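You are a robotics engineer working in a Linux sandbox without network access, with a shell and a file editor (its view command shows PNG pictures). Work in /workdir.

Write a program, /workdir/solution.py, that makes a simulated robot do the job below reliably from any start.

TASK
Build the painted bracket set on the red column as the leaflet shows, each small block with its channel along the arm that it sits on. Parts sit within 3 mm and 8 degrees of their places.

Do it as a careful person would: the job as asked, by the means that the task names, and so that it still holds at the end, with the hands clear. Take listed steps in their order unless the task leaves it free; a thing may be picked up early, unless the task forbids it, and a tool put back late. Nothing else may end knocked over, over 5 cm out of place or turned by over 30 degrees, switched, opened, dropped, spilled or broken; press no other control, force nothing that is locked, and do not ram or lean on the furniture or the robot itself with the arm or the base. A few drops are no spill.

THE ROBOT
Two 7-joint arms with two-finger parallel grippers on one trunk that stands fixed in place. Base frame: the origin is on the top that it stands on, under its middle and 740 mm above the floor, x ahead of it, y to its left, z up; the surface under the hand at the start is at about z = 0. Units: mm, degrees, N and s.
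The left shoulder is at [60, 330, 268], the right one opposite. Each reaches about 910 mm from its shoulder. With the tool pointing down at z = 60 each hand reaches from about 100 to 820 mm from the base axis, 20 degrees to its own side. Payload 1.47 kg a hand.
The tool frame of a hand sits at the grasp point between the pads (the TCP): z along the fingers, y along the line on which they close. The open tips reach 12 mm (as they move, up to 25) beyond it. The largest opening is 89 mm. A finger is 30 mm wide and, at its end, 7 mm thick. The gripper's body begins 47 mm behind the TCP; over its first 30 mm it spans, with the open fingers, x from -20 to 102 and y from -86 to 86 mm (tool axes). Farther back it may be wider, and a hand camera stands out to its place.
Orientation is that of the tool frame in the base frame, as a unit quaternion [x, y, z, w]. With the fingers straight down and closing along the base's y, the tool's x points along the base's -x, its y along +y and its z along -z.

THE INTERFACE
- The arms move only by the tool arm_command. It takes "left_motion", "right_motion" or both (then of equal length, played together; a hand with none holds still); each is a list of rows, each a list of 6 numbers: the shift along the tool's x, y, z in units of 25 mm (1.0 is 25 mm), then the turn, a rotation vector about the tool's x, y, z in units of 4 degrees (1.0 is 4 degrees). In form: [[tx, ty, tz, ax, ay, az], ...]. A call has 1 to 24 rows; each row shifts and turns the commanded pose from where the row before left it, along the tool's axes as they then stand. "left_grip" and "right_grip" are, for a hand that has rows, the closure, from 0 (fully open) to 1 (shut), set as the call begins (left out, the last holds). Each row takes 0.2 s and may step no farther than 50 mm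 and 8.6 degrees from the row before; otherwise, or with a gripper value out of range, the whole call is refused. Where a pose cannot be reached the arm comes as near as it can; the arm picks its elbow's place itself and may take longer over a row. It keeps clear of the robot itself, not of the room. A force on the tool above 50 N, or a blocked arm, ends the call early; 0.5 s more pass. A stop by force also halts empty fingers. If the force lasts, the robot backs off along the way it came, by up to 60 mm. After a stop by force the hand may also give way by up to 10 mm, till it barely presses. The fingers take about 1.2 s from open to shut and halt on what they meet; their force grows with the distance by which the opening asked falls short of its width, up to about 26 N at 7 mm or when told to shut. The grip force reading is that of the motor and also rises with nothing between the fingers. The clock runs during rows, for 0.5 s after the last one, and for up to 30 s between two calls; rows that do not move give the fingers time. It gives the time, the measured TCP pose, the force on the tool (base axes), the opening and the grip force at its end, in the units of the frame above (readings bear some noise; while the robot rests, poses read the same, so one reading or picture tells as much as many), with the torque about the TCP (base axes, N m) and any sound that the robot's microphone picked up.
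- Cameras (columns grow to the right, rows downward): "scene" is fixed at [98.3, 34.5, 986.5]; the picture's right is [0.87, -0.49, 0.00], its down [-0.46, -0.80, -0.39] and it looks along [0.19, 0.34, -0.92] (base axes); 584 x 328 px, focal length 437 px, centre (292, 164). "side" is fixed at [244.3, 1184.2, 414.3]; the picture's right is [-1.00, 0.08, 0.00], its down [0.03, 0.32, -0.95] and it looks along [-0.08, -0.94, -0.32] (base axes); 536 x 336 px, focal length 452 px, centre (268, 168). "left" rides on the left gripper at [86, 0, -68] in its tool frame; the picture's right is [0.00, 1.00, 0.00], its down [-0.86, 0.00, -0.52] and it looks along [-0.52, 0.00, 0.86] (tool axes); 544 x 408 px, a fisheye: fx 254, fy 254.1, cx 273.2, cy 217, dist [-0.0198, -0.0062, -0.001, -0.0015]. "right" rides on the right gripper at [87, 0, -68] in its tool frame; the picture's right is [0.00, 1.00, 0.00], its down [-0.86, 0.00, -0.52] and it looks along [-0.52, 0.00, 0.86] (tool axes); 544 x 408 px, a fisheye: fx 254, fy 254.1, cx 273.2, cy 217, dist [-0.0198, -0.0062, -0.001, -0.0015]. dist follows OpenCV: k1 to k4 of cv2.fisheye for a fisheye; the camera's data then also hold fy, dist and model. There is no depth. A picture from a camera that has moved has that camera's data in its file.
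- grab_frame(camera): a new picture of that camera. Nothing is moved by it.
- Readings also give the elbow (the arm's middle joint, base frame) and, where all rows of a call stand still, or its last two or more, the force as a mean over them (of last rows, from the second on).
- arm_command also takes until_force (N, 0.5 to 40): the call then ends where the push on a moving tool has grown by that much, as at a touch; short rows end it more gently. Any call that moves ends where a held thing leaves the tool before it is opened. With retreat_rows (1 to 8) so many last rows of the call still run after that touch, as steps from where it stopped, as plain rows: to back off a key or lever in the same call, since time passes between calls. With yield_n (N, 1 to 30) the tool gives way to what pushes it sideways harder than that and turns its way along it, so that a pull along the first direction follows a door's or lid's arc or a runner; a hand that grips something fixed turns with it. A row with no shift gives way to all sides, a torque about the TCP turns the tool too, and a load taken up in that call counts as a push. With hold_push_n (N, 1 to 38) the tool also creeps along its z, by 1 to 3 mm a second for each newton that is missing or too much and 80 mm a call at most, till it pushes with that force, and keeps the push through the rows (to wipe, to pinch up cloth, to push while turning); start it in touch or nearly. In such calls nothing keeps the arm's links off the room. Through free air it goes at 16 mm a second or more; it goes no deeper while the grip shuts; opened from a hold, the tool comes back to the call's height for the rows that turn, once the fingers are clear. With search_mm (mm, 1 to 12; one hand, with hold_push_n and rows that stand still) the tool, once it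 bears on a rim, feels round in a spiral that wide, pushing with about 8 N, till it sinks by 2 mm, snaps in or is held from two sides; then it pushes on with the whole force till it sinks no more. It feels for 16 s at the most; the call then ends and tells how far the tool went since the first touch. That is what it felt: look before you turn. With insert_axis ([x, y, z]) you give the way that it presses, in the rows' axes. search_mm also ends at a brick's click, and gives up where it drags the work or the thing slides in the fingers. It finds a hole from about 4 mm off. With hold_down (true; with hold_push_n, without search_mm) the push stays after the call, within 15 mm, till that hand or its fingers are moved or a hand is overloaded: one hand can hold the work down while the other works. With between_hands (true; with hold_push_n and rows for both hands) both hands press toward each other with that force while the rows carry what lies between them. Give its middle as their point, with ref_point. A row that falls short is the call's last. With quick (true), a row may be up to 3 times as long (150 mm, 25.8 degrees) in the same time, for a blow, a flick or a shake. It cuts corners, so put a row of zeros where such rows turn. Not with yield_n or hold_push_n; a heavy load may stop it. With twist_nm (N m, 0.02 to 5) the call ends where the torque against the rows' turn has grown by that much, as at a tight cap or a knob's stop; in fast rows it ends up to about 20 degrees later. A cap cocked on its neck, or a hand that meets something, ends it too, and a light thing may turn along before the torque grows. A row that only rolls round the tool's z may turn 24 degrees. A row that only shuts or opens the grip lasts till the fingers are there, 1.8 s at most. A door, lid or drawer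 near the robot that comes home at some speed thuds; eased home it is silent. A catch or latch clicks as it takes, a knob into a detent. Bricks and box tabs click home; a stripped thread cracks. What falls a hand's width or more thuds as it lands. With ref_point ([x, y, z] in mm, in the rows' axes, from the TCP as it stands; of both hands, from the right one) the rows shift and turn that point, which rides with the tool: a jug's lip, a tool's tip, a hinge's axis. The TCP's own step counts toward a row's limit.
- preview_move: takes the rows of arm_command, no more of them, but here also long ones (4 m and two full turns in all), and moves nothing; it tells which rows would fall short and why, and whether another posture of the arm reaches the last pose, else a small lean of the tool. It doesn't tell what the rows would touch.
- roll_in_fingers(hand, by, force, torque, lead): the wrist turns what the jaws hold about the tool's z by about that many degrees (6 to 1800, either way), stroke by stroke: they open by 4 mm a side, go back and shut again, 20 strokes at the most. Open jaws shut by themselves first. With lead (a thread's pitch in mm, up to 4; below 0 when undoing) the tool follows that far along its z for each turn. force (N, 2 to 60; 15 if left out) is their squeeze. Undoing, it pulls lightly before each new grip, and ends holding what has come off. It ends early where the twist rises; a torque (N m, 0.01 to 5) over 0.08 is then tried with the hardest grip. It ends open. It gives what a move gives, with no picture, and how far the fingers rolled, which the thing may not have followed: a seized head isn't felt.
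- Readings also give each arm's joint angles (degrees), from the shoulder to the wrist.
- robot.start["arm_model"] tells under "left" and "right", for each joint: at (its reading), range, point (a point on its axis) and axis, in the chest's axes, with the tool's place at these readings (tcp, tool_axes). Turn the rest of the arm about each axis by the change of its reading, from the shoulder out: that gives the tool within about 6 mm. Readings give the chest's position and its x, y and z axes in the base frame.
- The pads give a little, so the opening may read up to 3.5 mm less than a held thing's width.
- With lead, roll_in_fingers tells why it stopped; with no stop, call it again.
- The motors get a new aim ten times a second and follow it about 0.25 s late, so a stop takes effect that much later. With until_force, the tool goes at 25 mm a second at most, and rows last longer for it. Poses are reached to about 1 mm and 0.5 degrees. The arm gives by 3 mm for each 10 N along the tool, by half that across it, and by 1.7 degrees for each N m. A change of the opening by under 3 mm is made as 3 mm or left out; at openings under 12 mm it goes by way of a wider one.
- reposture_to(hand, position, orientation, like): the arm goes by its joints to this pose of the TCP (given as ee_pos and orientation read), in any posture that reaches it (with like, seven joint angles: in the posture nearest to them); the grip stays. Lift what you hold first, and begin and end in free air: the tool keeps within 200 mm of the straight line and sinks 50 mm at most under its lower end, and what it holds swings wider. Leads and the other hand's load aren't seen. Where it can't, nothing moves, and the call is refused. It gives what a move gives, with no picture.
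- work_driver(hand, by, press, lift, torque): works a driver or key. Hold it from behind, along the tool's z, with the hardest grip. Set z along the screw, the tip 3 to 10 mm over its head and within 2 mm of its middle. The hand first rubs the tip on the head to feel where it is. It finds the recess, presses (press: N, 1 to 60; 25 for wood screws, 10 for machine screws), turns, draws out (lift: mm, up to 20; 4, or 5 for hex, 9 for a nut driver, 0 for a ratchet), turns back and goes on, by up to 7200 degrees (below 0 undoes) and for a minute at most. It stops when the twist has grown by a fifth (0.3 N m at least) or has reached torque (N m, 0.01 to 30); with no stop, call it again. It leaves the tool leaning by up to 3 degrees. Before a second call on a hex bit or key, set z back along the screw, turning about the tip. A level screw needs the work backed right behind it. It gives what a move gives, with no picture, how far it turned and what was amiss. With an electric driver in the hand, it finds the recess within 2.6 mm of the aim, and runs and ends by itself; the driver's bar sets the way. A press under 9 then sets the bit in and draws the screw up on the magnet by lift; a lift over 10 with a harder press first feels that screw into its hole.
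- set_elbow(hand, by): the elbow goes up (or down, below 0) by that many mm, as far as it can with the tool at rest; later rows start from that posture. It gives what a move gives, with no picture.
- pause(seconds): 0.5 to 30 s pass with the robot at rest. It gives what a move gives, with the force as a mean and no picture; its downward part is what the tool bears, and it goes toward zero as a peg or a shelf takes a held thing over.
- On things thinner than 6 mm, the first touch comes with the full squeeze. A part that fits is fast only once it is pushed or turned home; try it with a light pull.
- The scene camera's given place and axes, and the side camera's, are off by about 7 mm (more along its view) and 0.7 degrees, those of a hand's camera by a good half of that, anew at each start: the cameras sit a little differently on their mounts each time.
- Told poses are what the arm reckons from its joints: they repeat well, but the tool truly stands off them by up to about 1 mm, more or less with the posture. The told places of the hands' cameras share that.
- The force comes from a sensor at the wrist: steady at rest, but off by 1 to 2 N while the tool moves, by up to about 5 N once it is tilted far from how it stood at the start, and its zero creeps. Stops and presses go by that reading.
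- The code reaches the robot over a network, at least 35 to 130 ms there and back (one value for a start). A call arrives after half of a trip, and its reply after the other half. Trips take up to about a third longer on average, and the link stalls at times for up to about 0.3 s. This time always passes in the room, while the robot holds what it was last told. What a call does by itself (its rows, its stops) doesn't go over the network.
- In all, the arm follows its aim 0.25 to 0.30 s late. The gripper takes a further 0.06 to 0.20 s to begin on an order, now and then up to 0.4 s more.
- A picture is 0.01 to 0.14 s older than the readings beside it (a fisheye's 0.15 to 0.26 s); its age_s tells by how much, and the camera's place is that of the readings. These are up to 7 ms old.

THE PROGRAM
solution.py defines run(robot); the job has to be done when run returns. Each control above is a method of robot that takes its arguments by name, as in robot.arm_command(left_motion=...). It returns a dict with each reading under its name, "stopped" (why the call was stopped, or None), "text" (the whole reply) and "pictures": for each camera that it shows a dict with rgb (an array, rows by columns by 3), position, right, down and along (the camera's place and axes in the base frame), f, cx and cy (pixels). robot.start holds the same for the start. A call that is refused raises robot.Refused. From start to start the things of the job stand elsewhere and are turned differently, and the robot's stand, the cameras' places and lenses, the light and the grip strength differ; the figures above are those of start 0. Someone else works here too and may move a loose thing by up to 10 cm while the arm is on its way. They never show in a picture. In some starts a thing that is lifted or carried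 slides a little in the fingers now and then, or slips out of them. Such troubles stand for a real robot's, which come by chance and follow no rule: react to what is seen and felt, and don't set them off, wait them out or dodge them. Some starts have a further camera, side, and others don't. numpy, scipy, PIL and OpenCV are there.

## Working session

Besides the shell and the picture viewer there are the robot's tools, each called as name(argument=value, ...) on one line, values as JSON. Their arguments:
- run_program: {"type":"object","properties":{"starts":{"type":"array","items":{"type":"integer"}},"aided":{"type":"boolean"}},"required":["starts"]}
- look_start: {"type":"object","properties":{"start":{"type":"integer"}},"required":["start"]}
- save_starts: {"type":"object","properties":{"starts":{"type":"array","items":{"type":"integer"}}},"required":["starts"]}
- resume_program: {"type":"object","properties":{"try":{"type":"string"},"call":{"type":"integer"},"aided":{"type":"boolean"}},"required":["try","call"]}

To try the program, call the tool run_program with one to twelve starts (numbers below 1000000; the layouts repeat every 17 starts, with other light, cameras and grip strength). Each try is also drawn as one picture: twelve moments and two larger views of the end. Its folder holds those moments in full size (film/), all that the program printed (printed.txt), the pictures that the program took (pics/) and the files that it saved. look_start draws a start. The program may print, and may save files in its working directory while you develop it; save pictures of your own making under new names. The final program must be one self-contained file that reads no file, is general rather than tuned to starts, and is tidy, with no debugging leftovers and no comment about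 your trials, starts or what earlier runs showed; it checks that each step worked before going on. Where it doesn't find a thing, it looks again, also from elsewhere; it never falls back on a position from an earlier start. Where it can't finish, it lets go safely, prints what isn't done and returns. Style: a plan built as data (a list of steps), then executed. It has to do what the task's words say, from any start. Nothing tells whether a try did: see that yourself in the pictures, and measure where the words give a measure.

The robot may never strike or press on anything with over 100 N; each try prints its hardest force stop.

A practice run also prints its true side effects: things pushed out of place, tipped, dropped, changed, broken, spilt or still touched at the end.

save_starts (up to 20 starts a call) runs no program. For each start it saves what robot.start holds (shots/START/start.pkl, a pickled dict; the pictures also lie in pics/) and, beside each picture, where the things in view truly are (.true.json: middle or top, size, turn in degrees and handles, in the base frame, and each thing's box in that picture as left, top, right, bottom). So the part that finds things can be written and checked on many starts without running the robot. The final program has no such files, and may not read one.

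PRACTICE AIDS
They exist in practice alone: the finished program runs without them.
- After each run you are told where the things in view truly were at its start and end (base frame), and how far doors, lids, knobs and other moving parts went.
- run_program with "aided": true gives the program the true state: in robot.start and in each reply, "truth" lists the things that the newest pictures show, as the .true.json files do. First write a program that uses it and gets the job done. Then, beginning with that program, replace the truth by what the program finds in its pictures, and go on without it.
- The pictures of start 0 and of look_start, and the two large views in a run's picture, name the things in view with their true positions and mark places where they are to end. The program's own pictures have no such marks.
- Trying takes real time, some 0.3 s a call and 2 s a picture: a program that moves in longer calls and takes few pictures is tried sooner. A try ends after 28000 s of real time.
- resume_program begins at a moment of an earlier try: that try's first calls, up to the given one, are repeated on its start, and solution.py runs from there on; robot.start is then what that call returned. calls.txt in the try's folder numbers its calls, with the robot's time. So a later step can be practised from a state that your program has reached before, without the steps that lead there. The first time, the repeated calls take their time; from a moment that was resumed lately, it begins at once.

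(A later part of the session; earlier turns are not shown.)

```bash
cd /workdir && ls -la . src dev && cat src/a_shapes.py
```

```text
.:
total 72
drwxr-xr-x  9 agent agent  4096 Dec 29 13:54 .
drwxr-xr-x 22 root  root   4096 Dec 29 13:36 ..
drwxr-xr-x  2 agent agent  4096 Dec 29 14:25 dev
drwxr-xr-x  2 agent agent  4096 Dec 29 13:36 pics
drwxr-xr-x 25 agent agent  4096 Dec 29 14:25 runs
drwxr-xr-x 19 agent agent  4096 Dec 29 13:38 shots
-rw-r--r--  1 agent agent 31236 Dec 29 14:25 solution.py
drwxr-xr-x  2 agent agent  4096 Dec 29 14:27 src
drwxr-xr-x  3 agent agent  4096 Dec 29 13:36 start0
drwxr-xr-x  2 agent agent  4096 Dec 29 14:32 v

dev:
total 96
drwxr-xr-x 2 agent agent 4096 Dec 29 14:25 .
drwxr-xr-x 9 agent agent 4096 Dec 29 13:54 ..
-rw-r--r-- 1 agent agent  306 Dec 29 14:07 an8.py
-rw-r--r-- 1 agent agent 1432 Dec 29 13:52 ba0.py
-rw-r--r-- 1 agent agent 3503 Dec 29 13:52 ba1.py
-rw-r--r-- 1 agent agent  952 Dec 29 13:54 ev1.py
-rw-r--r-- 1 agent agent 4749 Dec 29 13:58 exp1.py
-rw-r--r-- 1 agent agent 5461 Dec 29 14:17 exp2.py
-rw-r--r-- 1 agent agent 2211 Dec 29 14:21 exp3.py
-rw-r--r-- 1 agent agent 1342 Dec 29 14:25 exp4.py
-rw-r--r-- 1 agent agent 6710 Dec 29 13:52 fit0.py
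-rw-r--r-- 1 agent agent  633 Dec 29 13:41 kin0.py
-rw-r--r-- 1 agent agent 2373 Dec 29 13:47 kin1.py
-rw-r--r-- 1 agent agent 1006 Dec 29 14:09 lay.py
-rw-r--r-- 1 agent agent  196 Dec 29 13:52 m0.pkl
-rw-r--r-- 1 agent agent  304 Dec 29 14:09 m17.py
-rw-r--r-- 1 agent agent  642 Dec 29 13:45 rect.py
-rw-r--r-- 1 agent agent  918 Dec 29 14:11 spy.py
-rw-r--r-- 1 agent agent 2349 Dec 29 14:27 t.py
-rw-r--r-- 1 agent agent 3894 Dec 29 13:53 x1.pkl
-rw-r--r-- 1 agent agent 2845 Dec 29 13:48 xlib.py

src:
total 56
drwxr-xr-x 2 agent agent  4096 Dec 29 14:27 .
drwxr-xr-x 9 agent agent  4096 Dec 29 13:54 ..
-rw-r--r-- 1 agent agent 10285 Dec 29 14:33 a_shapes.py
-rw-r--r-- 1 agent agent 10267 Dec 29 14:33 b_vision.py
-rw-r--r-- 1 agent agent  9065 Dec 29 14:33 b_vision2.py
-rw-r--r-- 1 agent agent  8472 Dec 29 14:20 c_arm.py
"""Builds the painted bracket set on the red column, part by part as the leaflet shows.

Parts are found by colour, located by fitting their edges in the hand cameras' pictures, and
set in place by feel. Lengths are in mm, angles in degrees, forces in N; poses are 4x4 matrices.
"""
import itertools
import math
from collections import namedtuple
from functools import cached_property

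import cv2
import numpy as np
from scipy import ndimage
from scipy.spatial import ConvexHull
from scipy.spatial.distance import cdist
from scipy.spatial.transform import Rotation


# ---------------------------------------------------------------- poses

def shift(x=0.0, y=0.0, z=0.0):
    pose = np.eye(4)
    pose[:3, 3] = x, y, z
    return pose


def turn(x=0.0, y=0.0, z=0.0):
    """The pose of a turn by the rotation vector (x, y, z)."""
    pose = np.eye(4)
    pose[:3, :3] = cv2.Rodrigues(np.radians([float(x), float(y), float(z)]))[0]
    return pose


def inverse(pose):
    out = np.eye(4)
    out[:3, :3] = pose[:3, :3].T
    out[:3, 3] = -pose[:3, 3] @ pose[:3, :3]
    return out


def place(pose, points):
    return np.asarray(points, float) @ pose[:3, :3].T + pose[:3, 3]


def rotation_of(pose):
    return Rotation.from_matrix(pose[:3, :3]).as_rotvec(degrees=True)


def yaw_of(pose):
    return math.degrees(math.atan2(pose[1, 0] - pose[0, 1], pose[0, 0] + pose[1, 1]))


def lean_of(pose):
    return math.degrees(math.acos(np.clip(pose[2, 2], -1, 1)))


def wrap(angle, period=360.0):
    return (angle + period / 2) % period - period / 2


def norm(vectors):
    return np.linalg.norm(vectors, axis=-1)


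def nudged(pose, step):
    """The pose shifted by step[:3] and turned about its origin by step[3:], in its parent's axes."""
    out = turn(*step[3:]) @ pose
    out[:3, 3] = pose[:3, 3] + step[:3]
    return out


def difference(pose, origin):
    """The step that nudges origin onto pose."""
    return np.r_[pose[:3, 3] - origin[:3, 3], rotation_of(pose @ inverse(origin))]


FINGERS_DOWN = np.diag([-1.0, 1.0, -1.0, 1.0])


# ---------------------------------------------------------------- shapes

def box(xs, ys, zs):
    return np.array(list(itertools.product(xs, ys, zs)), float)


def taper(low, high, z0, z1, x=0.0, sides=4):
    """A regular frustum with the half widths low at z0 and high at z1."""
    angles = (np.arange(sides) + 0.5) * 2 * np.pi / sides
    ring = np.c_[np.cos(angles), np.sin(angles)] / np.cos(np.pi / sides)
    return np.r_[np.c_[ring * low + (x, 0), [z0] * sides], np.c_[ring * high + (x, 0), [z1] * sides]]


class Solid:
    """A union of convex pieces, each given by its corners."""

    def __init__(self, pieces):
        self.pieces = pieces
        self.faces = []
        for corners in pieces:
            planes = ConvexHull(corners).equations
            self.faces.append(planes[np.unique(planes.round(4), axis=0, return_index=True)[1]])
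        self.corners = np.vstack(pieces)
        self.low, self.high = self.corners.min(0), self.corners.max(0)
        self.middle = (self.low + self.high) / 2
        self.radius = norm(self.corners - self.middle).max()

    def distance(self, points):
        """A lower bound of each point's distance from the solid; below 0 inside."""
        return np.min([(points @ f[:, :3].T + f[:, 3]).max(-1) for f in self.faces], axis=0)

    def hides(self, eye, points):
        rays = eye - points
        length = norm(rays)
        rays = rays / length[:, None]
        hidden = np.zeros(len(points), bool)
        near = np.flatnonzero(norm(np.cross(self.middle - points, rays)) < self.radius)
        for faces in self.faces if len(near) else ():
            slope = rays[near] @ faces[:, :3].T + 1e-12
            reach = -(points[near] @ faces[:, :3].T + faces[:, 3] + 0.02) / slope
            enter = np.where(slope < 0, reach, 0).max(1).clip(0)
            leave = np.minimum(np.where(slope > 0, reach, np.inf).min(1), length[near])
            hidden[near] |= leave > enter + 0.05
        return hidden


class Shape(Solid):
    """A solid with sample points along its true edges; turned by `period` it looks the same."""

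    def __init__(self, name, colour, period, pieces, smooth=()):
        super().__init__([*pieces, *smooth])
        self.name, self.colour, self.period = name, colour, period
        points, tangents = [], []
        for corners, faces in zip(pieces, self.faces):
            on = np.abs(corners @ faces[:, :3].T + faces[:, 3]) < 1e-3
            for i, j in itertools.combinations(range(len(corners)), 2):
                if (on[i] & on[j]).sum() >= 2:
                    edge = corners[j] - corners[i]
                    count = max(1, round(norm(edge) / 2))
                    points += [corners[i] + edge * (k + 0.5) / count for k in range(count)]
                    tangents += [edge / norm(edge)] * count
        points, tangents = np.array(points), np.array(tangents)
        first = np.cross(tangents, (0.31, 0.53, 0.79))
        first /= norm(first)[:, None]
        angles = (np.arange(48)[:, None] + 0.37) * np.pi / 24
        ring = first[:, None] * np.cos(angles) + np.cross(tangents, first)[:, None] * np.sin(angles)
        filled = (self.distance(points[:, None] + 0.05 * ring) < 0).mean(1)
        sharp = (np.abs(filled - 0.5) > 0.09) & (filled < 0.9)
        self.points, self.tangents = points[sharp], tangents[sharp]


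def cap_shape():
    ears = [box((a * 9.4, a * 28), (b * 9.4, b * 28), (21, 35)) for a in (-1, 1) for b in (-1, 1)]
    return Shape('cap block', 'gold', 90, [taper(21, 22.8, 0, 7), taper(22.8, 28, 7, 14),
                                           taper(28, 28, 14, 21), taper(8, 8, 21, 25.6), *ears])


def block_shape():
    ears = [box((-15, 15), (side * 9.4, side * 15), (12.5, 20.7)) for side in (-1, 1)]
    return Shape('small block', 'gold', 180, [taper(11, 12.2, 0, 4.1), taper(12.2, 15, 4.1, 8.2),
                                              taper(15, 15, 8.2, 12.5), *ears])


def arm_shape(name, colour, peg, foot):
    """Green arms have their notch on top, blue ones below; long ones stand on a foot."""
    end, top = peg + 12, foot + 26
    outline = [(9.4, foot), (end - 27, foot), (end - 15, foot + 2), (end - 7, foot + 6),
               (end - 2, foot + 11.5), (end, foot + 17), (end, top), (9.4, top)]
    stand = [(9.4, 0), (32, 0), (35, 5), (35, foot), (9.4, foot)]
    web = (foot + 13, top) if colour == 'blue' else (0 if foot else 5, foot + 13)
    pieces = [box((-9.4, 9.4), (-9, 9), web)]
    for side in (-1, 1):
        for profile in [outline, stand] if foot else [outline]:
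            pieces.append(np.array([(side * x, y, z) for x, z in profile for y in (-9, 9)], float))
        pieces.append(np.r_[taper(3.5, 3.5, top, top + 5.5, side * peg),
                            taper(2.7, 2.7, top + 6.2, top + 7, side * peg)[4:]])
    return Shape(name, colour, 180, pieces)


def column_shape():
    tenon = np.r_[taper(7, 7, 126, 135.5), taper(6.2, 6.2, 136, 137)[4:]]
    return Shape('column', 'red', 90, [taper(64.5, 64.5, 0, 37.5), tenon, taper(24, 22, 117, 126, sides=32)],
                 smooth=[taper(24, 24, 37.5, 117, sides=32), taper(36, 36, 37.5, 46, sides=16)])


COLUMN, CAP, BLOCK = column_shape(), cap_shape(), block_shape()
SHORT_GREEN = arm_shape('short green arm', 'green', 52, 0)
SHORT_BLUE = arm_shape('short blue arm', 'blue', 52, 0)
LONG_GREEN = arm_shape('long green arm', 'green', 92, 12.5)
LONG_BLUE = arm_shape('long blue arm', 'blue', 92, 12.5)


def finger_reach(opening):
    """How far the tips reach beyond the TCP: the fingers swing on 55 mm links."""
    return math.sqrt(55 ** 2 - (opening / 2 - 9) ** 2) - 30


def gripper_pieces(opening):
    """Fingers, knuckles, body and camera, in the tool's frame."""
    tip, half = finger_reach(opening), opening / 2
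    pieces = []
    for side in (-1, 1):
        pieces.append(np.r_[box((-15.5, 15.5), (side * half, side * (half + 7.5)), (tip,)),
                            box((-15.5, 15.5), (side * half, side * (half + 15)), (tip - 42,))])
    for side in (-1, 1):
        pieces.append(np.r_[box((-19, 19), (side * half, side * (half + 25)), (tip - 36,)),
                            box((-19, 19), (side * half, side * (half + 42)), (tip - 62, tip - 85))])
    return pieces + [box((-38, 38), (-56, 56), (-150, -60))]


def beads(radius, count, *corners):
    """Balls (x, y, z, radius) along a line through the corners, count to each stretch."""
    corners = np.array(corners, float)
    share = np.arange(count)[:, None] / count
    middles = np.vstack([a + share * (b - a) for a, b in zip(corners, corners[1:])] + [corners[-1]])
    return np.c_[middles, np.full(len(middles), radius)]


def gripper_balls(opening):
    """Balls that fill the fingers, and balls that fill the rest of the gripper, in the tool's frame."""
    tip, half = finger_reach(opening), opening / 2
    fingers, body = [], [beads(40, 2, (0, -16, -100), (0, 16, -100)), beads(40, 1, (0, 0, -130), (0, 0, -150)),
                         beads(20, 1, (86, 0, -70), (86, 0, -78)), beads(12, 3, (75, 0, -98), (40, 0, -135)),
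                         beads(20, 1, (-34, 0, -100), (-34, 0, -125))]
    for side in (-1, 1):
        for x in (-11, -4, 4, 11):
            fingers.append(beads(4, 3, (x, side * (half + 3.5), tip - 4), (x, side * (half + 7), tip - 24)))
        for x in (-6, 6):
            fingers.append(beads(10, 1, (x, side * (half + 9), tip - 34), (x, side * (half + 16), tip - 46)))
        body.append(beads(20, 2, (0, side * (half + 20), tip - 68), (0, side * 32, -85)))
    return np.vstack(fingers), np.vstack(body)


def carried(pose, balls):
    return np.c_[place(pose, balls[:, :3]), balls[:, 3]]


def gap_between(first, second):
    return (cdist(first[:, :3], second[:, :3]) - first[:, 3:] - second[:, 3]).min()


POST = np.r_[beads(45, 2, (0, 0, 10), (0, 0, 70)), beads(30, 1, (35, 0, 105), (0, 0, 105)),
             beads(32, 20, (0, 0, 110), (-300, 0, 710))]


class Part:
    """A thing with its pose in the base frame or, while a hand holds it, in that tool's frame."""

    def __init__(self, shape, pose, holder=None):
        self.shape, self.pose, self.holder = shape, pose, holder

    @property
    def middle(self):
        return place(self.pose, self.shape.middle)
```

```bash
cd /workdir && cat src/b_vision.py src/b_vision2.py
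```

```text
# ---------------------------------------------------------------- pictures and edge fitting

class View:
    """One picture with its camera. A hand camera's mount error is taken from its arm."""

    def __init__(self, picture, arm=None):
        self.data, self.arm = picture, arm
        self.rgb = picture['rgb'].astype(np.float32)
        self.told = np.eye(4)
        self.told[:3] = np.array([picture[key] for key in ('right', 'down', 'along', 'position')]).T
        self.told[:3, :3] = Rotation.from_matrix(self.told[:3, :3]).as_matrix()
        self.focal = np.array([picture['f'], picture.get('fy', picture['f'])])
        self.centre = np.array([picture['cx'], picture['cy']]) - 0.5
        self.dist = picture.get('dist')
        self.jitter = np.zeros(6)
        if arm:
            self.tool = arm.pose
            self.gripper = Solid(gripper_pieces(arm.opening))

    @property
    def pose(self):
        error = self.jitter + (self.arm.mount if self.arm else 0)
        return self.told @ nudged(np.eye(4), error)

    @cached_property
    def masks(self):
        return paint_masks(self.rgb)

    def bend(self, angle):
        return angle * (1 + sum(k * angle ** (2 * i + 2) for i, k in enumerate(self.dist)))

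    def pixels(self, local):
        """Where points in the camera's frame appear."""
        if self.dist is None:
            return self.centre + self.focal * local[..., :2] / np.maximum(local[..., 2:], 1e-3)
        radius = norm(local[..., :2]) + 1e-9
        angle = np.minimum(np.arctan2(radius, local[..., 2]), 1.5)
        return self.centre + self.focal * local[..., :2] * (self.bend(angle) / radius)[..., None]

    def project(self, points):
        return self.pixels(place(inverse(self.pose), points))

    def ground(self, pixels, height):
        """The points at that height that appear at these pixels."""
        flat = (np.asarray(pixels, float) - self.centre) / self.focal
        depth = np.ones(flat.shape[:-1])
        if self.dist is not None:
            radius = angle = norm(flat) + 1e-9
            for _ in range(6):
                angle = angle + radius - self.bend(angle)
            depth = radius / np.tan(angle)
        pose = self.pose
        rays = np.concatenate([flat, depth[..., None]], -1) @ pose[:3, :3].T
        return pose[:3, 3] + rays * ((height - pose[2, 3]) / np.minimum(rays[..., 2:], -1e-3))

    def covers(self, pixels, margin=5):
        size = np.array(self.rgb.shape[1::-1])
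        inside = ((pixels > margin) & (pixels < size - margin)).all(-1)
        if self.arm:
            inside &= norm(pixels - size / 2) < size[0] / 2 - 10 - margin
            inside &= pixels[..., 1] < 0.86 * size[1] - margin
        return inside

    def pose_of(self, part):
        """The part's pose in the base frame when the picture was taken."""
        return self.tool @ part.pose if part.holder else part.pose

    def shows(self, points, others=()):
        """Which points lie in the picture and are hidden by neither the gripper nor the others."""
        eye = self.pose[:3, 3]
        seen = self.covers(self.project(points))
        solids = [(other.shape, self.pose_of(other)) for other in others]
        for solid, pose in solids + ([(self.gripper, self.tool)] if self.arm else []):
            back = inverse(pose)
            seen[seen] = ~solid.hides(place(back, eye), place(back, points[seen]))
        return seen


class Trace:
    """The edge samples of one part that one picture shows, and where the picture has them."""

    def __init__(self, view, part, others):
        self.view, self.part = view, part
        shape, pose = part.shape, view.pose_of(part)
        seen = view.shows(place(pose, shape.points), [part, *(o for o in others if o is not part)])
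        self.points, self.tangents = shape.points[seen], shape.tangents[seen]
        self.weight = np.ones(len(self.points))
        side = place(inverse(pose), view.pose[:3, 3])[1]
        if shape.colour in ('green', 'blue') and abs(side) > 12:
            lined = (self.points[:, 1] * np.sign(side) > 8.9) & (np.abs(self.points[:, 0]) > 12)
            self.weight[lined] = 0.15

    def search(self, reach):
        """Looks across each edge, as far as reach pixels, for the nearest clear step in colour."""
        view, pose = self.view, self.view.pose_of(self.part)
        at = view.project(place(pose, self.points))
        along = view.project(place(pose, self.points + self.tangents)) - at
        spacing = 2 * norm(along) + 1e-9
        along *= 2 / spacing[:, None]
        self.normals = np.c_[-along[:, 1], along[:, 0]]
        step = 0.25 if reach < 4 else 0.5
        span = round(0.75 / step) if reach < 4 else 2
        offsets = np.arange(-reach - 1.5, reach + 1.51, step)
        grid = (at[:, None, None] + self.normals[:, None, None] * offsets[:, None, None]
                + along[:, None, None] * np.array([-1.0, 0, 1])[:, None])
        grid = grid.reshape(len(at), -1, 2).astype(np.float32)
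        colours = cv2.remap(view.rgb, grid[..., 0], grid[..., 1], cv2.INTER_CUBIC)
        colours = colours.reshape(len(at), len(offsets), 3, 3).mean(2)
        change = colours[:, 2 * span:] - colours[:, :-2 * span]
        if self.part.shape is not COLUMN:
            change = change - 0.6 * change.mean(-1, keepdims=True)
        strength, offsets = norm(change), offsets[span + 1:-span - 1]
        middle = strength[:, 1:-1]
        peaks = (middle > strength[:, :-2]) & (middle >= strength[:, 2:])
        score = peaks * np.sqrt(middle) * np.exp(-(offsets / reach) ** 2)
        best, rows = score.argmax(1), np.arange(len(at))
        before, peak, after = (strength[rows, best + i] for i in range(3))
        self.offsets = offsets[best] + (step / 2 * (before - after) / (before - 2 * peak + after - 1e-9)).clip(-step, step)
        self.found = at + self.normals * self.offsets[:, None]
        self.clear = np.clip((peak - 2.5) / 8, 0, 1) * peaks.any(1)
        self.share = self.weight * np.minimum(spacing / 3, 1)
        if reach < 2.5:
            gaps = at[None] - at[:, None]
            across = np.abs(np.einsum('ijk,ik->ij', gaps, self.normals))
            crowded = ((across > 0.5) & (across < 2.2) & (norm(gaps) < 2.8)).any(1)
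            self.share = self.share * np.where(crowded, 0.15, 1)

    def equations(self, pivot):
        """The misfit of each sample, and its slopes for a step of the part and of the camera."""
        view, camera = self.view, self.view.pose
        points = place(view.pose_of(self.part), self.points)
        local = place(inverse(camera), points)
        at = view.pixels(local)
        slope = np.stack([((view.pixels(local + 0.01 * axis) - at) * self.normals).sum(1) / 0.01
                          for axis in np.eye(3)], 1)
        parent = inverse(view.tool) @ camera if self.part.holder else camera
        outer = slope @ parent[:3, :3].T
        lever = place(self.part.pose, self.points) - pivot
        return (((at - self.found) * self.normals).sum(1),
                np.c_[outer, np.radians(np.cross(lever, outer))],
                -np.c_[slope, np.radians(np.cross(local, slope))])


def fit(groups, views, others=(), reaches=(6, 4, 3, 2, 1.5, 1.5), calibrate=False):
    """Moves each group of parts, as one body, onto its edges in the views.

    groups holds (parts, how far they may be off: 3 lengths and 3 angles). With calibrate the
    cameras' mounts are fitted too. Returns each group's share of edges that the pictures confirm.
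    """
    parts = [part for members, _ in groups for part in members]
    blockers = parts + [other for other in others if other not in parts]
    arms = list({view.arm: None for view in views}) if calibrate else []
    loose = list(views) if calibrate else []
    doubts = ([doubt for _, doubt in groups] + [(4, 4, 4, 0.5, 0.5, 0.5)] * len(arms)
              + [(0.3, 0.3, 0.3, 0.04, 0.04, 0.04)] * len(loose))
    stiffness = 1 / np.ravel(doubts).astype(float) ** 2
    starts = [members[0].pose for members, _ in groups]
    slot = {item: 6 * i for i, item in enumerate([*range(len(groups)), *arms, *loose])}
    traces = []
    for count, reach in enumerate(reaches):
        if count % 2 == 0:
            traces = [(i, Trace(view, part, blockers)) for i, (members, _) in enumerate(groups)
                      for part in members for view in views]
            traces = [(i, trace) for i, trace in traces if len(trace.points) > 4]
        for _, trace in traces:
            trace.search(reach)
        for softness in (reach / 2, reach / 3.5):
            state = np.concatenate([difference(members[0].pose, start) for (members, _), start in zip(groups, starts)]
                                   + [arm.mount for arm in arms] + [view.jitter for view in loose])
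            matrix, gradient = np.diag(stiffness), stiffness * state
            for i, trace in traces:
                misfit, of_part, of_camera = trace.equations(groups[i][0][0].pose[:3, 3])
                items = [i, trace.view.arm, trace.view] if calibrate else [i]
                index = np.concatenate([slot[item] + np.arange(6) for item in items])
                slopes = np.c_[of_part, of_camera, of_camera][:, :len(index)]
                weight = trace.clear * trace.share / (1 + (misfit / softness) ** 2) ** 2 / softness ** 2 / 2
                matrix[np.ix_(index, index)] += slopes.T @ (slopes * weight[:, None])
                gradient[index] += slopes.T @ (weight * misfit)
            steps = -np.linalg.solve(matrix, gradient).reshape(-1, 6)
            for (members, _), step in zip(groups, steps):
                pivot = members[0].pose[:3, 3]
                change = shift(*pivot + step[:3]) @ turn(*step[3:]) @ shift(*-pivot)
                for part in members:
                    part.pose = change @ part.pose
            for arm in arms:
                arm.mount = arm.mount + steps[slot[arm] // 6]
            for view in loose:
                view.jitter = view.jitter + steps[slot[view] // 6]
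    agreed, expected = np.zeros(len(groups)), np.full(len(groups), 3.0)
    for i, trace in traces:
        agreed[i] += (trace.share * (trace.clear > 0.2) * (np.abs(trace.offsets) < 0.8)).sum()
        expected[i] += trace.share.sum()
    return agreed / expected


# ---------------------------------------------------------------- finding things

HUES = {'gold': (36, 9, 0.4), 'green': (147, 25, 0.22), 'blue': (221, 16, 0.3), 'red': (4, 11, 0.35)}
Spot = namedtuple('Spot', 'middle yaw')
DEBUG = False


def paint_masks(rgb):
    """Where a picture shows each paint, where anything grey, and where a wide, bare, grey surface."""
    smooth = cv2.GaussianBlur(rgb, (0, 0), 0.7)
    _, saturation, value = cv2.split(cv2.cvtColor(smooth, cv2.COLOR_RGB2HSV))
    grey = np.median(smooth[(saturation < 0.3) & (value > 40)], axis=0)
    hue, saturation, value = cv2.split(cv2.cvtColor(smooth / grey, cv2.COLOR_RGB2HSV))
    masks = {colour: (np.abs(wrap(hue - middle)) < width) & (saturation > least) & (value > 0.22)
             for colour, (middle, width, least) in HUES.items()}
    masks['grey'] = (saturation < 0.2) & (value > 0.4)
    level = np.log(cv2.GaussianBlur(value, (0, 0), 1.0) + 0.1)
    plain = masks['grey'] & (np.hypot(*np.gradient(level)) < 0.025)
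    wide = ndimage.distance_transform_edt(plain) > 3
    labels = ndimage.label(wide)[0]
    masks['bare'] = wide & (np.bincount(labels.ravel())[labels] > 9000)
    return {name: mask.astype(np.float32) for name, mask in masks.items()}


def sample(view, points, *names):
    """The named masks of a view at these points; 0 where the picture does not cover them."""
    pixels = view.project(points).astype(np.float32)
    pixels[~view.covers(pixels, 0)] = -10
    return [cv2.remap(view.masks[name], pixels[..., 0], pixels[..., 1], cv2.INTER_LINEAR) for name in names]


def footprint(views, colour, height, middle, radius, cell):
    """A map, seen from above, of where the views agree on one paint at that height."""
    axis = np.arange(-radius, radius, cell)
    points = np.dstack([*np.meshgrid(axis + middle[0], axis + middle[1]), np.full((len(axis),) * 2, height)])
    votes, against, count = np.zeros((3, len(axis), len(axis)))
    for view in views:
        painted, grey = sample(view, points, colour, 'grey')
        rays = view.pose[:3, 3] - points
        weight = (100 * rays[..., 2] / norm(rays) ** 2) ** 2
        votes, against, count = votes + weight * painted, against + weight * grey, count + painted
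    agreed = ((votes > 2 * against) & (count > min(1.5, len(views) / 2 - 0.4))).astype(np.uint8)
    for operation in (cv2.MORPH_CLOSE, cv2.MORPH_OPEN):
        agreed = cv2.morphologyEx(agreed, operation, np.ones((3, 3)))
    return agreed, points


def patches(agreed):
    """The connected patches of a map; one that narrows between two wide places is split there."""
    depth = ndimage.distance_transform_edt(agreed)
    labels, _ = ndimage.label(agreed)
    cores = depth > 0.5 * np.r_[np.inf, ndimage.maximum(depth, labels, range(1, labels.max() + 1))][labels]
    seeds, _ = ndimage.label(cores)
    split = seeds[tuple(ndimage.distance_transform_edt(seeds == 0, return_indices=True)[1])] * agreed
    whole = [np.nonzero(labels == label) for label in range(1, labels.max() + 1)]
    return whole + [np.nonzero(split == label) for cells in whole if len(np.unique(split[cells])) > 1
                    for label in np.unique(split[cells])]


def spots(views, shape, middle, radius, floor=0.0):
    """The places near middle that have the paint and about the size of the shape."""
    size = shape.high - shape.low if shape is not COLUMN else (52, 48, 48)
    height = floor + (100 if shape is COLUMN else 15)
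    agreed, points = footprint(views, shape.colour, height, middle, radius, 4.0 if shape is COLUMN else 2.0)
    found = []
    for cells in patches(agreed) if agreed.any() else ():
        centre, sides, yaw = cv2.minAreaRect(points[cells][:, :2].astype(np.float32))
        length, width = max(sides), min(sides)
        if 0.75 * size[0] < length < size[0] + (60 if shape is COLUMN else 30) \
                and 0.6 * min(size) < width < max(size[1:]) + 25:
            found.append(Spot(np.array([*centre, floor]), yaw if sides[0] > sides[1] else yaw + 90))
    return found


def lying(shape, spot, rest=np.eye(4), yaw=0.0):
    """The pose of the shape with its middle at the spot, turned as in rest and then by yaw."""
    pose = turn(z=spot.yaw + yaw) @ rest
    pose[:3, 3] = spot.middle - np.r_[place(pose, shape.middle)[:2], place(pose, shape.corners)[:, 2].min()]
    return pose


def nearest_views(views, point, count):
    """The views that show the point from nearest."""
    showing = [view for view in views if view.shows(point[None])[0]]
    return sorted(showing, key=lambda view: norm(view.pose[:3, 3] - point))[:count]


def recognise(shape, spot, views, others, tumbled=False):
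    """Tries the ways in which the shape can lie at the spot. Returns the best agreement and its part."""
    views = nearest_views(views, spot.middle + (0, 0, 15), 4)
    stride = {'gold': 30, 'red': 9}.get(shape.colour, 180)
    trials = [(np.eye(4), yaw) for yaw in range(0, shape.period, stride)]
    if tumbled:
        trials += [(turn(x=180), yaw) for _, yaw in trials]
        sides = [turn(x=90), turn(y=90)] if shape is BLOCK else [turn(x=90)]
        trials += [(side, yaw) for side in sides for yaw in range(0, 360, stride)]
    best = (0.0, None)
    for rest, yaw in trials:
        part = Part(shape, lying(shape, spot, rest, yaw))
        agreement, = fit([([part], (8, 8, 1, 0.2, 0.2, 15))], views, others, (8, 6, 4, 3, 2, 1.5))
        best = max(best, (agreement * painted_share(part, views, others), part), key=lambda entry: entry[0])
    return best


def painted_share(part, views, others):
    """How much of the part's inside shows its paint, in the view that shows it best."""
    shape, shares = part.shape, [0.0]
    inner = np.array([corners.mean(0) * 0.6 + corner * 0.4 for corners in shape.pieces for corner in corners])
    inner = inner[(inner[:, 2] > 60) & (inner[:, 2] < 125)] if shape is COLUMN else inner
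    for view in views:
        points = place(view.pose_of(part), inner)
        seen = view.shows(points, [other for other in others if other is not part])
        if seen.mean() > 0.3:
            shares.append(sample(view, points[seen][None], shape.colour)[0].mean())
    return min(1.0, max(shares) / 0.8)


def overlap(first, second):
    inside = first.shape.distance(place(inverse(first.pose) @ second.pose, second.shape.points)) < -1
    return inside.mean() > 0.05 or norm(first.middle - second.middle) < 14


def discover(shape, count, views, known, middle, radius, tumbled=False, floor=0.0):
    """Up to count parts of that shape that the views show near middle, besides the known ones."""
    places = [spot for spot in spots(views, shape, middle, radius, floor)
              if not any(overlap(part, Part(shape, lying(shape, spot))) for part in known if part.shape is shape)]
    rated = [recognise(shape, spot, views, known, tumbled) for spot in places]
    found = []
    for agreement, part in sorted(rated, key=lambda entry: -entry[0]):
        if DEBUG: print(shape.name, round(agreement, 2), part and part.middle, part and lean_of(part.pose))
        if agreement > 0.5 and len(found) < count and not any(overlap(other, part) for other in known + found):
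            found.append(part)
    return found


def calibrate(parts, views, reaches):
    """Fits the hand cameras' mounts together with parts that stand on the table."""
    return fit([([part], (6, 6, 0.3, 0.05, 0.05, 10)) for part in parts], views, (), reaches, calibrate=True)


class Room:
    """How far each place over the table is from whatever no picture has looked through."""

    CELL = 10.0
    LOW, HIGH = np.array([-200.0, -800, 20]), np.array([800.0, 1000, 290])

    def __init__(self):
        axes = [np.arange(low, high + 1, self.CELL) for low, high in zip(self.LOW, self.HIGH)]
        self.points = np.stack(np.meshgrid(*axes, indexing='ij'), -1)
        self.free = np.zeros(self.points.shape[:3], bool)
        self.depth = np.maximum(self.points[..., 2] - self.HIGH[2], 0)

    def carve(self, views, parts, robot):
        """Frees what lies before bare table in a view, and the places of the parts and the robot."""
        flat = self.points.reshape(len(self.points), -1, 3)
        for view in views:
            self.free |= sample(view, flat, 'bare')[0].reshape(self.free.shape) > 0.5
        for part in parts:
            near = norm(self.points - part.middle) < part.shape.radius + 30
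            self.free[near] |= part.shape.distance(place(inverse(part.pose), self.points[near])) < 30
        for *middle, radius in robot:
            self.free |= norm(self.points - middle) < radius + 40
        standing = np.logical_and.accumulate(ndimage.binary_dilation(~self.free, np.ones((5, 5, 1))), axis=2)
        self.depth = ndimage.distance_transform_edt(self.free | ~standing, sampling=self.CELL) - self.CELL / 2

    def gap(self, balls):
        index = ((balls[:, :3] - self.LOW) / self.CELL).T
        above = np.maximum(balls[:, 2] - self.HIGH[2], 0)
        return (ndimage.map_coordinates(self.depth, index, order=1, mode='nearest') + above - balls[:, 3]).min()
```

```bash
cd /workdir && cat src/c_arm.py dev/t.py dev/spy.py
```

```text
# ---------------------------------------------------------------- the arms

class Trouble(Exception):
    """A step did not go as planned."""


class Chain:
    """An arm's kinematics, from the model that the robot tells."""

    def __init__(self, model, chest):
        self.at, self.limits = np.array(model['at']), np.array(model['range'])
        self.points = place(chest, model['point'])
        self.axes = np.array(model['axis']) @ chest[:3, :3].T
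        self.axes /= norm(self.axes)[:, None]
        self.tool = shift(*place(chest, model['tcp']))
        self.tool[:3, :3] = Rotation.from_matrix(chest[:3, :3] @ np.array(model['tool_axes']).T).as_matrix()
        self.shoulder = self.points[0]
        self.sense = np.sign(self.axes[0, 2])

    def frames(self, joints):
        """The tool's pose, and a point on each joint's axis with that axis."""
        moved, points, axes = np.eye(4), np.empty((7, 3)), np.empty((7, 3))
        for i, (point, axis) in enumerate(zip(self.points, self.axes)):
            points[i], axes[i] = moved[:3, :3] @ point + moved[:3, 3], moved[:3, :3] @ axis
            swing = turn(*axis * (joints[i] - self.at[i]))
            swing[:3, 3] = point - swing[:3, :3] @ point
            moved = moved @ swing
        return moved @ self.tool, points, axes

    def solve(self, pose, joints, locked=(), rounds=20):
        """The joint angles nearest to the given ones that reach the pose, or None."""
        joints, free = np.array(joints, float), [i for i in range(7) if i not in locked]
        for _ in range(rounds):
            tool, points, axes = self.frames(joints)
            error = difference(pose, tool) * (1, 1, 1, 4, 4, 4)
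            if norm(error) < 0.5:
                return joints
            slopes = np.c_[np.radians(np.cross(axes, tool[:3, 3] - points)), 4 * axes][free].T
            step = slopes.T @ np.linalg.solve(slopes @ slopes.T + 1e-3 * np.eye(6), error)
            joints[free] += step / max(1, np.abs(step).max() / 20)
        return None

    def margin(self, joints):
        """How far the joint nearest to an end of its range is from it."""
        return np.minimum(joints - self.limits[:, 0], self.limits[:, 1] - joints).min()

    def links(self, joints):
        """The tool's pose, and balls (x, y, z, radius) that fill the arm's near and far half."""
        tool, points, axes = self.frames(joints)
        shoulder, top, elbow, wrist, flange = points[[1, 2, 3, 5, 6]]
        at_shoulder, at_elbow, at_wrist = axes[[1, 3, 5]] * self.sense
        upper, fore = (top - shoulder) / 293, axes[4] * self.sense
        near = [beads(46, 8, shoulder * (1, 1, 0), shoulder),
                beads(47, 3, shoulder, shoulder + 78 * at_shoulder, shoulder + 78 * at_shoulder + 110 * upper,
                      shoulder + 120 * upper),
                beads(48, 4, shoulder + 160 * upper, top)]
        far = [beads(48, 3, elbow, elbow - 75 * at_elbow, wrist - 280 * fore - 70 * at_elbow, wrist - 270 * fore),
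               beads(46, 3, wrist - 230 * fore, wrist - 160 * fore),
               beads(38, 3, wrist - 140 * fore, wrist - 80 * fore - 60 * at_wrist, wrist - 60 * at_wrist),
               beads(42, 3, wrist + 15 * at_wrist, flange - 110 * tool[:3, 2], flange)]
        return tool, np.vstack(near), np.vstack(far)

    def polar(self, pose):
        """Distance and bearing from the shoulder, height, lean (2) and roll: 0 with the camera outward."""
        x, y = pose[:2, 3] - self.shoulder[:2]
        bearing = math.degrees(math.atan2(y, x))
        local = turn(z=-bearing) @ pose
        axis = np.array([local[1, 2], -local[0, 2]])
        lean = axis / (norm(axis) + 1e-12) * math.degrees(math.atan2(norm(axis), -local[2, 2]))
        level = turn(*-lean) @ local
        roll = math.degrees(math.atan2(level[1, 0], level[0, 0]))
        return np.array([math.hypot(x, y), bearing, pose[2, 3], *lean, roll])

    def from_polar(self, values):
        distance, bearing, height, lean_x, lean_y, roll = values
        return (shift(*self.shoulder[:2], height) @ turn(z=bearing) @ shift(distance)
                @ turn(lean_x, lean_y) @ turn(z=roll + 180) @ FINGERS_DOWN)

    def arc(self, start, goal, step=40):
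        """A way round the shoulder that never winds the wrist through its stop."""
        first, last = self.polar(start), self.polar(goal)
        change = last - first
        length = norm([change[0], change[2], max(first[0], last[0]) * math.radians(change[1])])
        angle = abs(change[1] + change[5]) + norm(change[3:5]) + 0.6 * abs(change[1])
        count = max(1, math.ceil(length / step), math.ceil(angle / 7.5))
        return [self.from_polar(first + change * (i + 1) / count) for i in range(count)]

    def posture(self, pose):
        """The joint angles, elbow up, for the pose; None where they do not reach it."""
        distance, bearing, height, _, _, roll = self.polar(pose)
        home = np.array([bearing * self.sense, 0, 0, 125, 0, 55, -roll * self.sense])
        joints = self.solve(pose, home, locked=(2,), rounds=30)
        return joints if joints is not None and self.margin(joints) > 2 and joints[3] > 35 else None


def line(start, goal, step=40):
    """A straight way in rows that the arm takes."""
    change = difference(goal, start)
    count = max(1, math.ceil(norm(change[:3]) / step), math.ceil(norm(change[3:]) / 8))
    return [nudged(start, change * (i + 1) / count) for i in range(count)]


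def raised(pose, height):
    return shift(z=height) @ pose


class Arm:
    """One arm with its gripper and camera. Both arms share one record of the latest readings."""

    def __init__(self, robot, name, readings):
        self.robot, self.name, self.readings = robot, name, readings
        chest = shift(*readings['chest position'])
        chest[:3, :3] = Rotation.from_matrix(np.array(readings['chest axes']).T).as_matrix()
        self.chain = Chain(readings['arm_model'][name], chest)
        self.aim = self.pose
        self.mount = np.zeros(6)

    @property
    def pose(self):
        pose = shift(*self.readings[f'{self.name}_ee_pos'])
        pose[:3, :3] = Rotation.from_quat(self.readings[f'{self.name}_orientation']).as_matrix()
        return pose

    @property
    def opening(self):
        return self.readings[f'{self.name}_grip_width']

    @property
    def force(self):
        return np.array(self.readings[f'{self.name}_force'])

    @property
    def joints(self):
        return np.array(self.readings[f'{self.name}_joint angles'])

    def rows(self, poses):
        steps = [inverse(a) @ b for a, b in zip([self.aim, *poses], poses)]
        return [np.r_[step[:3, 3] / 25, rotation_of(step) / 4].tolist() for step in steps]

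    def play(self, poses, opening=None, **options):
        """Goes through the poses. Returns why it ended early, or None."""
        if opening is not None:
            options[f'{self.name}_grip'] = float(np.clip(1 - opening / 89, 0, 1))
        for first in range(0, len(poses), 24):
            batch = poses[first:first + 24]
            reply = self.robot.arm_command(**{f'{self.name}_motion': self.rows(batch)}, **options)
            self.readings.update(reply)
            self.aim = batch[-1]
            error = difference(self.pose, self.aim)
            if reply['stopped'] or 'out of reach' in reply['text'] or norm(error[:3]) > 6:
                self.aim = self.pose
                return reply['stopped'] or 'out of reach'
        return None

    def go(self, poses, opening=None):
        reason = self.play(poses, opening)
        if reason:
            raise Trouble(f'the {self.name} arm did not arrive: {reason}')

    def move(self, goal, step=40, opening=None):
        self.go(line(self.aim, goal, step), opening)

    def grip(self, opening):
        self.play([self.aim], opening)

    def settle(self, goal, within=0.25):
        """Each move lands a little differently: hops till the tool stands close enough to the goal."""
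        bias = np.zeros(6)
        for _ in range(12):
            aim = nudged(goal, -bias)
            self.go([*line(self.aim, raised(aim, 2), 10), aim, aim])
            error = difference(self.pose, goal)
            if norm(error[:2]) < within and abs(error[5]) < within:
                return
            bias[[0, 1, 5]] += 0.6 * error[[0, 1, 5]]

    def look(self):
        self.play([self.aim])
        return View(self.robot.grab_frame(camera=self.name)['pictures'][self.name], self)
import glob, pickle, numpy as np
np.set_printoptions(precision=2,suppress=True,linewidth=170)
for _f in sorted(glob.glob('/workdir/src/*.py')): exec(compile(open(_f).read(),_f,'exec'))
from PIL import Image
class FakeArm:
    def __init__(s,name): s.name=name; s.mount=np.zeros(6)
def rdpose(rd,h):
    T=np.eye(4); T[:3,:3]=Rotation.from_quat(rd[h+'_orientation']).as_matrix(); T[:3,3]=rd[h+'_ee_pos']; return T
def mkview(pic,rd,arm):
    arm.pose=rdpose(rd,arm.name); arm.opening=rd[arm.name+'_grip_width']; return View(pic,arm)
def draw(v,parts,S=4,crop=None,gain=1.6):
    im=cv2.resize(np.clip(v.rgb*gain,0,255).astype(np.uint8),None,fx=S,fy=S,interpolation=cv2.INTER_CUBIC); U=[]
    for p in parts:
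        t=Trace(v,p,parts); u=(v.project(place(v.pose_of(p),t.points))+.5)*S-.5; U.append(u)
        for a in u: cv2.circle(im,(int(round(a[0])),int(round(a[1]))),1 if S>2 else 0,(255,0,255),-1)
    if crop:
        U=np.vstack(U); c=(U.min(0)+U.max(0))/2; r=(U.max(0)-U.min(0)).max()/2+25
        im=cv2.resize(cv2.getRectSubPix(im,(int(2*r),int(2*r)),tuple(c)),(crop,crop),interpolation=cv2.INTER_AREA)
    return im[::-1,::-1] if v.arm else im
def mont(ims,n=3,name='/workdir/v/a.png'):
    h=max(i.shape[0] for i in ims); w=max(i.shape[1] for i in ims)
    W=np.zeros((h*((len(ims)+n-1)//n),w*min(n,len(ims)),3),np.uint8)
    for j,i in enumerate(ims): W[(j//n)*h:(j//n)*h+i.shape[0],(j%n)*w:(j%n)*w+i.shape[1]]=i
    Image.fromarray(W).save(name)
BYNAME={'column plinth':COLUMN,'large cap block':CAP,'small block':BLOCK,'short green arm':SHORT_GREEN,'short blue arm':SHORT_BLUE,'long green arm':LONG_GREEN,'long blue arm':LONG_BLUE}
def truthparts(T): return [Part(BYNAME[t['name']],shift(*t['centre'][:2],0)@turn(z=t['yaw'])) for t in T if t['name'] in BYNAME]
def loadviews(run):
    C,N=pickle.load(open(f'/workdir/runs/{run}/log.pkl','rb')); rd={}; AR={n:FakeArm(n) for n in ('left','right')}; V=[]; T={}
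    for i,(n,k,r) in enumerate(C):
        rd.update(r)
        for t in r.get('truth',[]) or []: T[(t['name'],tuple(np.round(np.array(t['centre'])/8)))]=t
        if n=='grab_frame':
            c=k['camera']; v=mkview(r['pictures'][c],rd,AR[c]) if c in AR else View(r['pictures'][c]); v.call=i; v.rd=dict(rd); V.append(v)
    return V,C,N,list(T.values())
SURV=[f'013_start{s}' for s in (17,18,19,20,21,22,24,26,28,31,32,33)]

import pickle, time
np.set_printoptions(precision=2,suppress=True,linewidth=190)
BYNAME={'column plinth':COLUMN,'large cap block':CAP,'small block':BLOCK,'short green arm':SHORT_GREEN,'short blue arm':SHORT_BLUE,'long green arm':LONG_GREEN,'long blue arm':LONG_BLUE}
def truthparts(T): return [Part(BYNAME[t['name']],shift(*t['centre'][:2],0)@turn(z=t['yaw'])) for t in T if t['name'] in BYNAME]
CALLS=[]; NOTES=[]
class Spy:
    def __init__(s,r): s.r=r; s.start=r.start; s.Refused=r.Refused; CALLS.append(('start',{},dict(r.start)))
    def __getattr__(s,n):
        def f(**k):
            try: out=getattr(s.r,n)(**k)
            except s.Refused as e: CALLS.append((n,k,{'refused':str(e)})); raise
            CALLS.append((n,k,dict(out))); return out
        return f
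def spied(fn):
    def run(robot):
        try: fn(Spy(robot))
        finally: pickle.dump((CALLS,NOTES),open('log.pkl','wb'))
    return run
```

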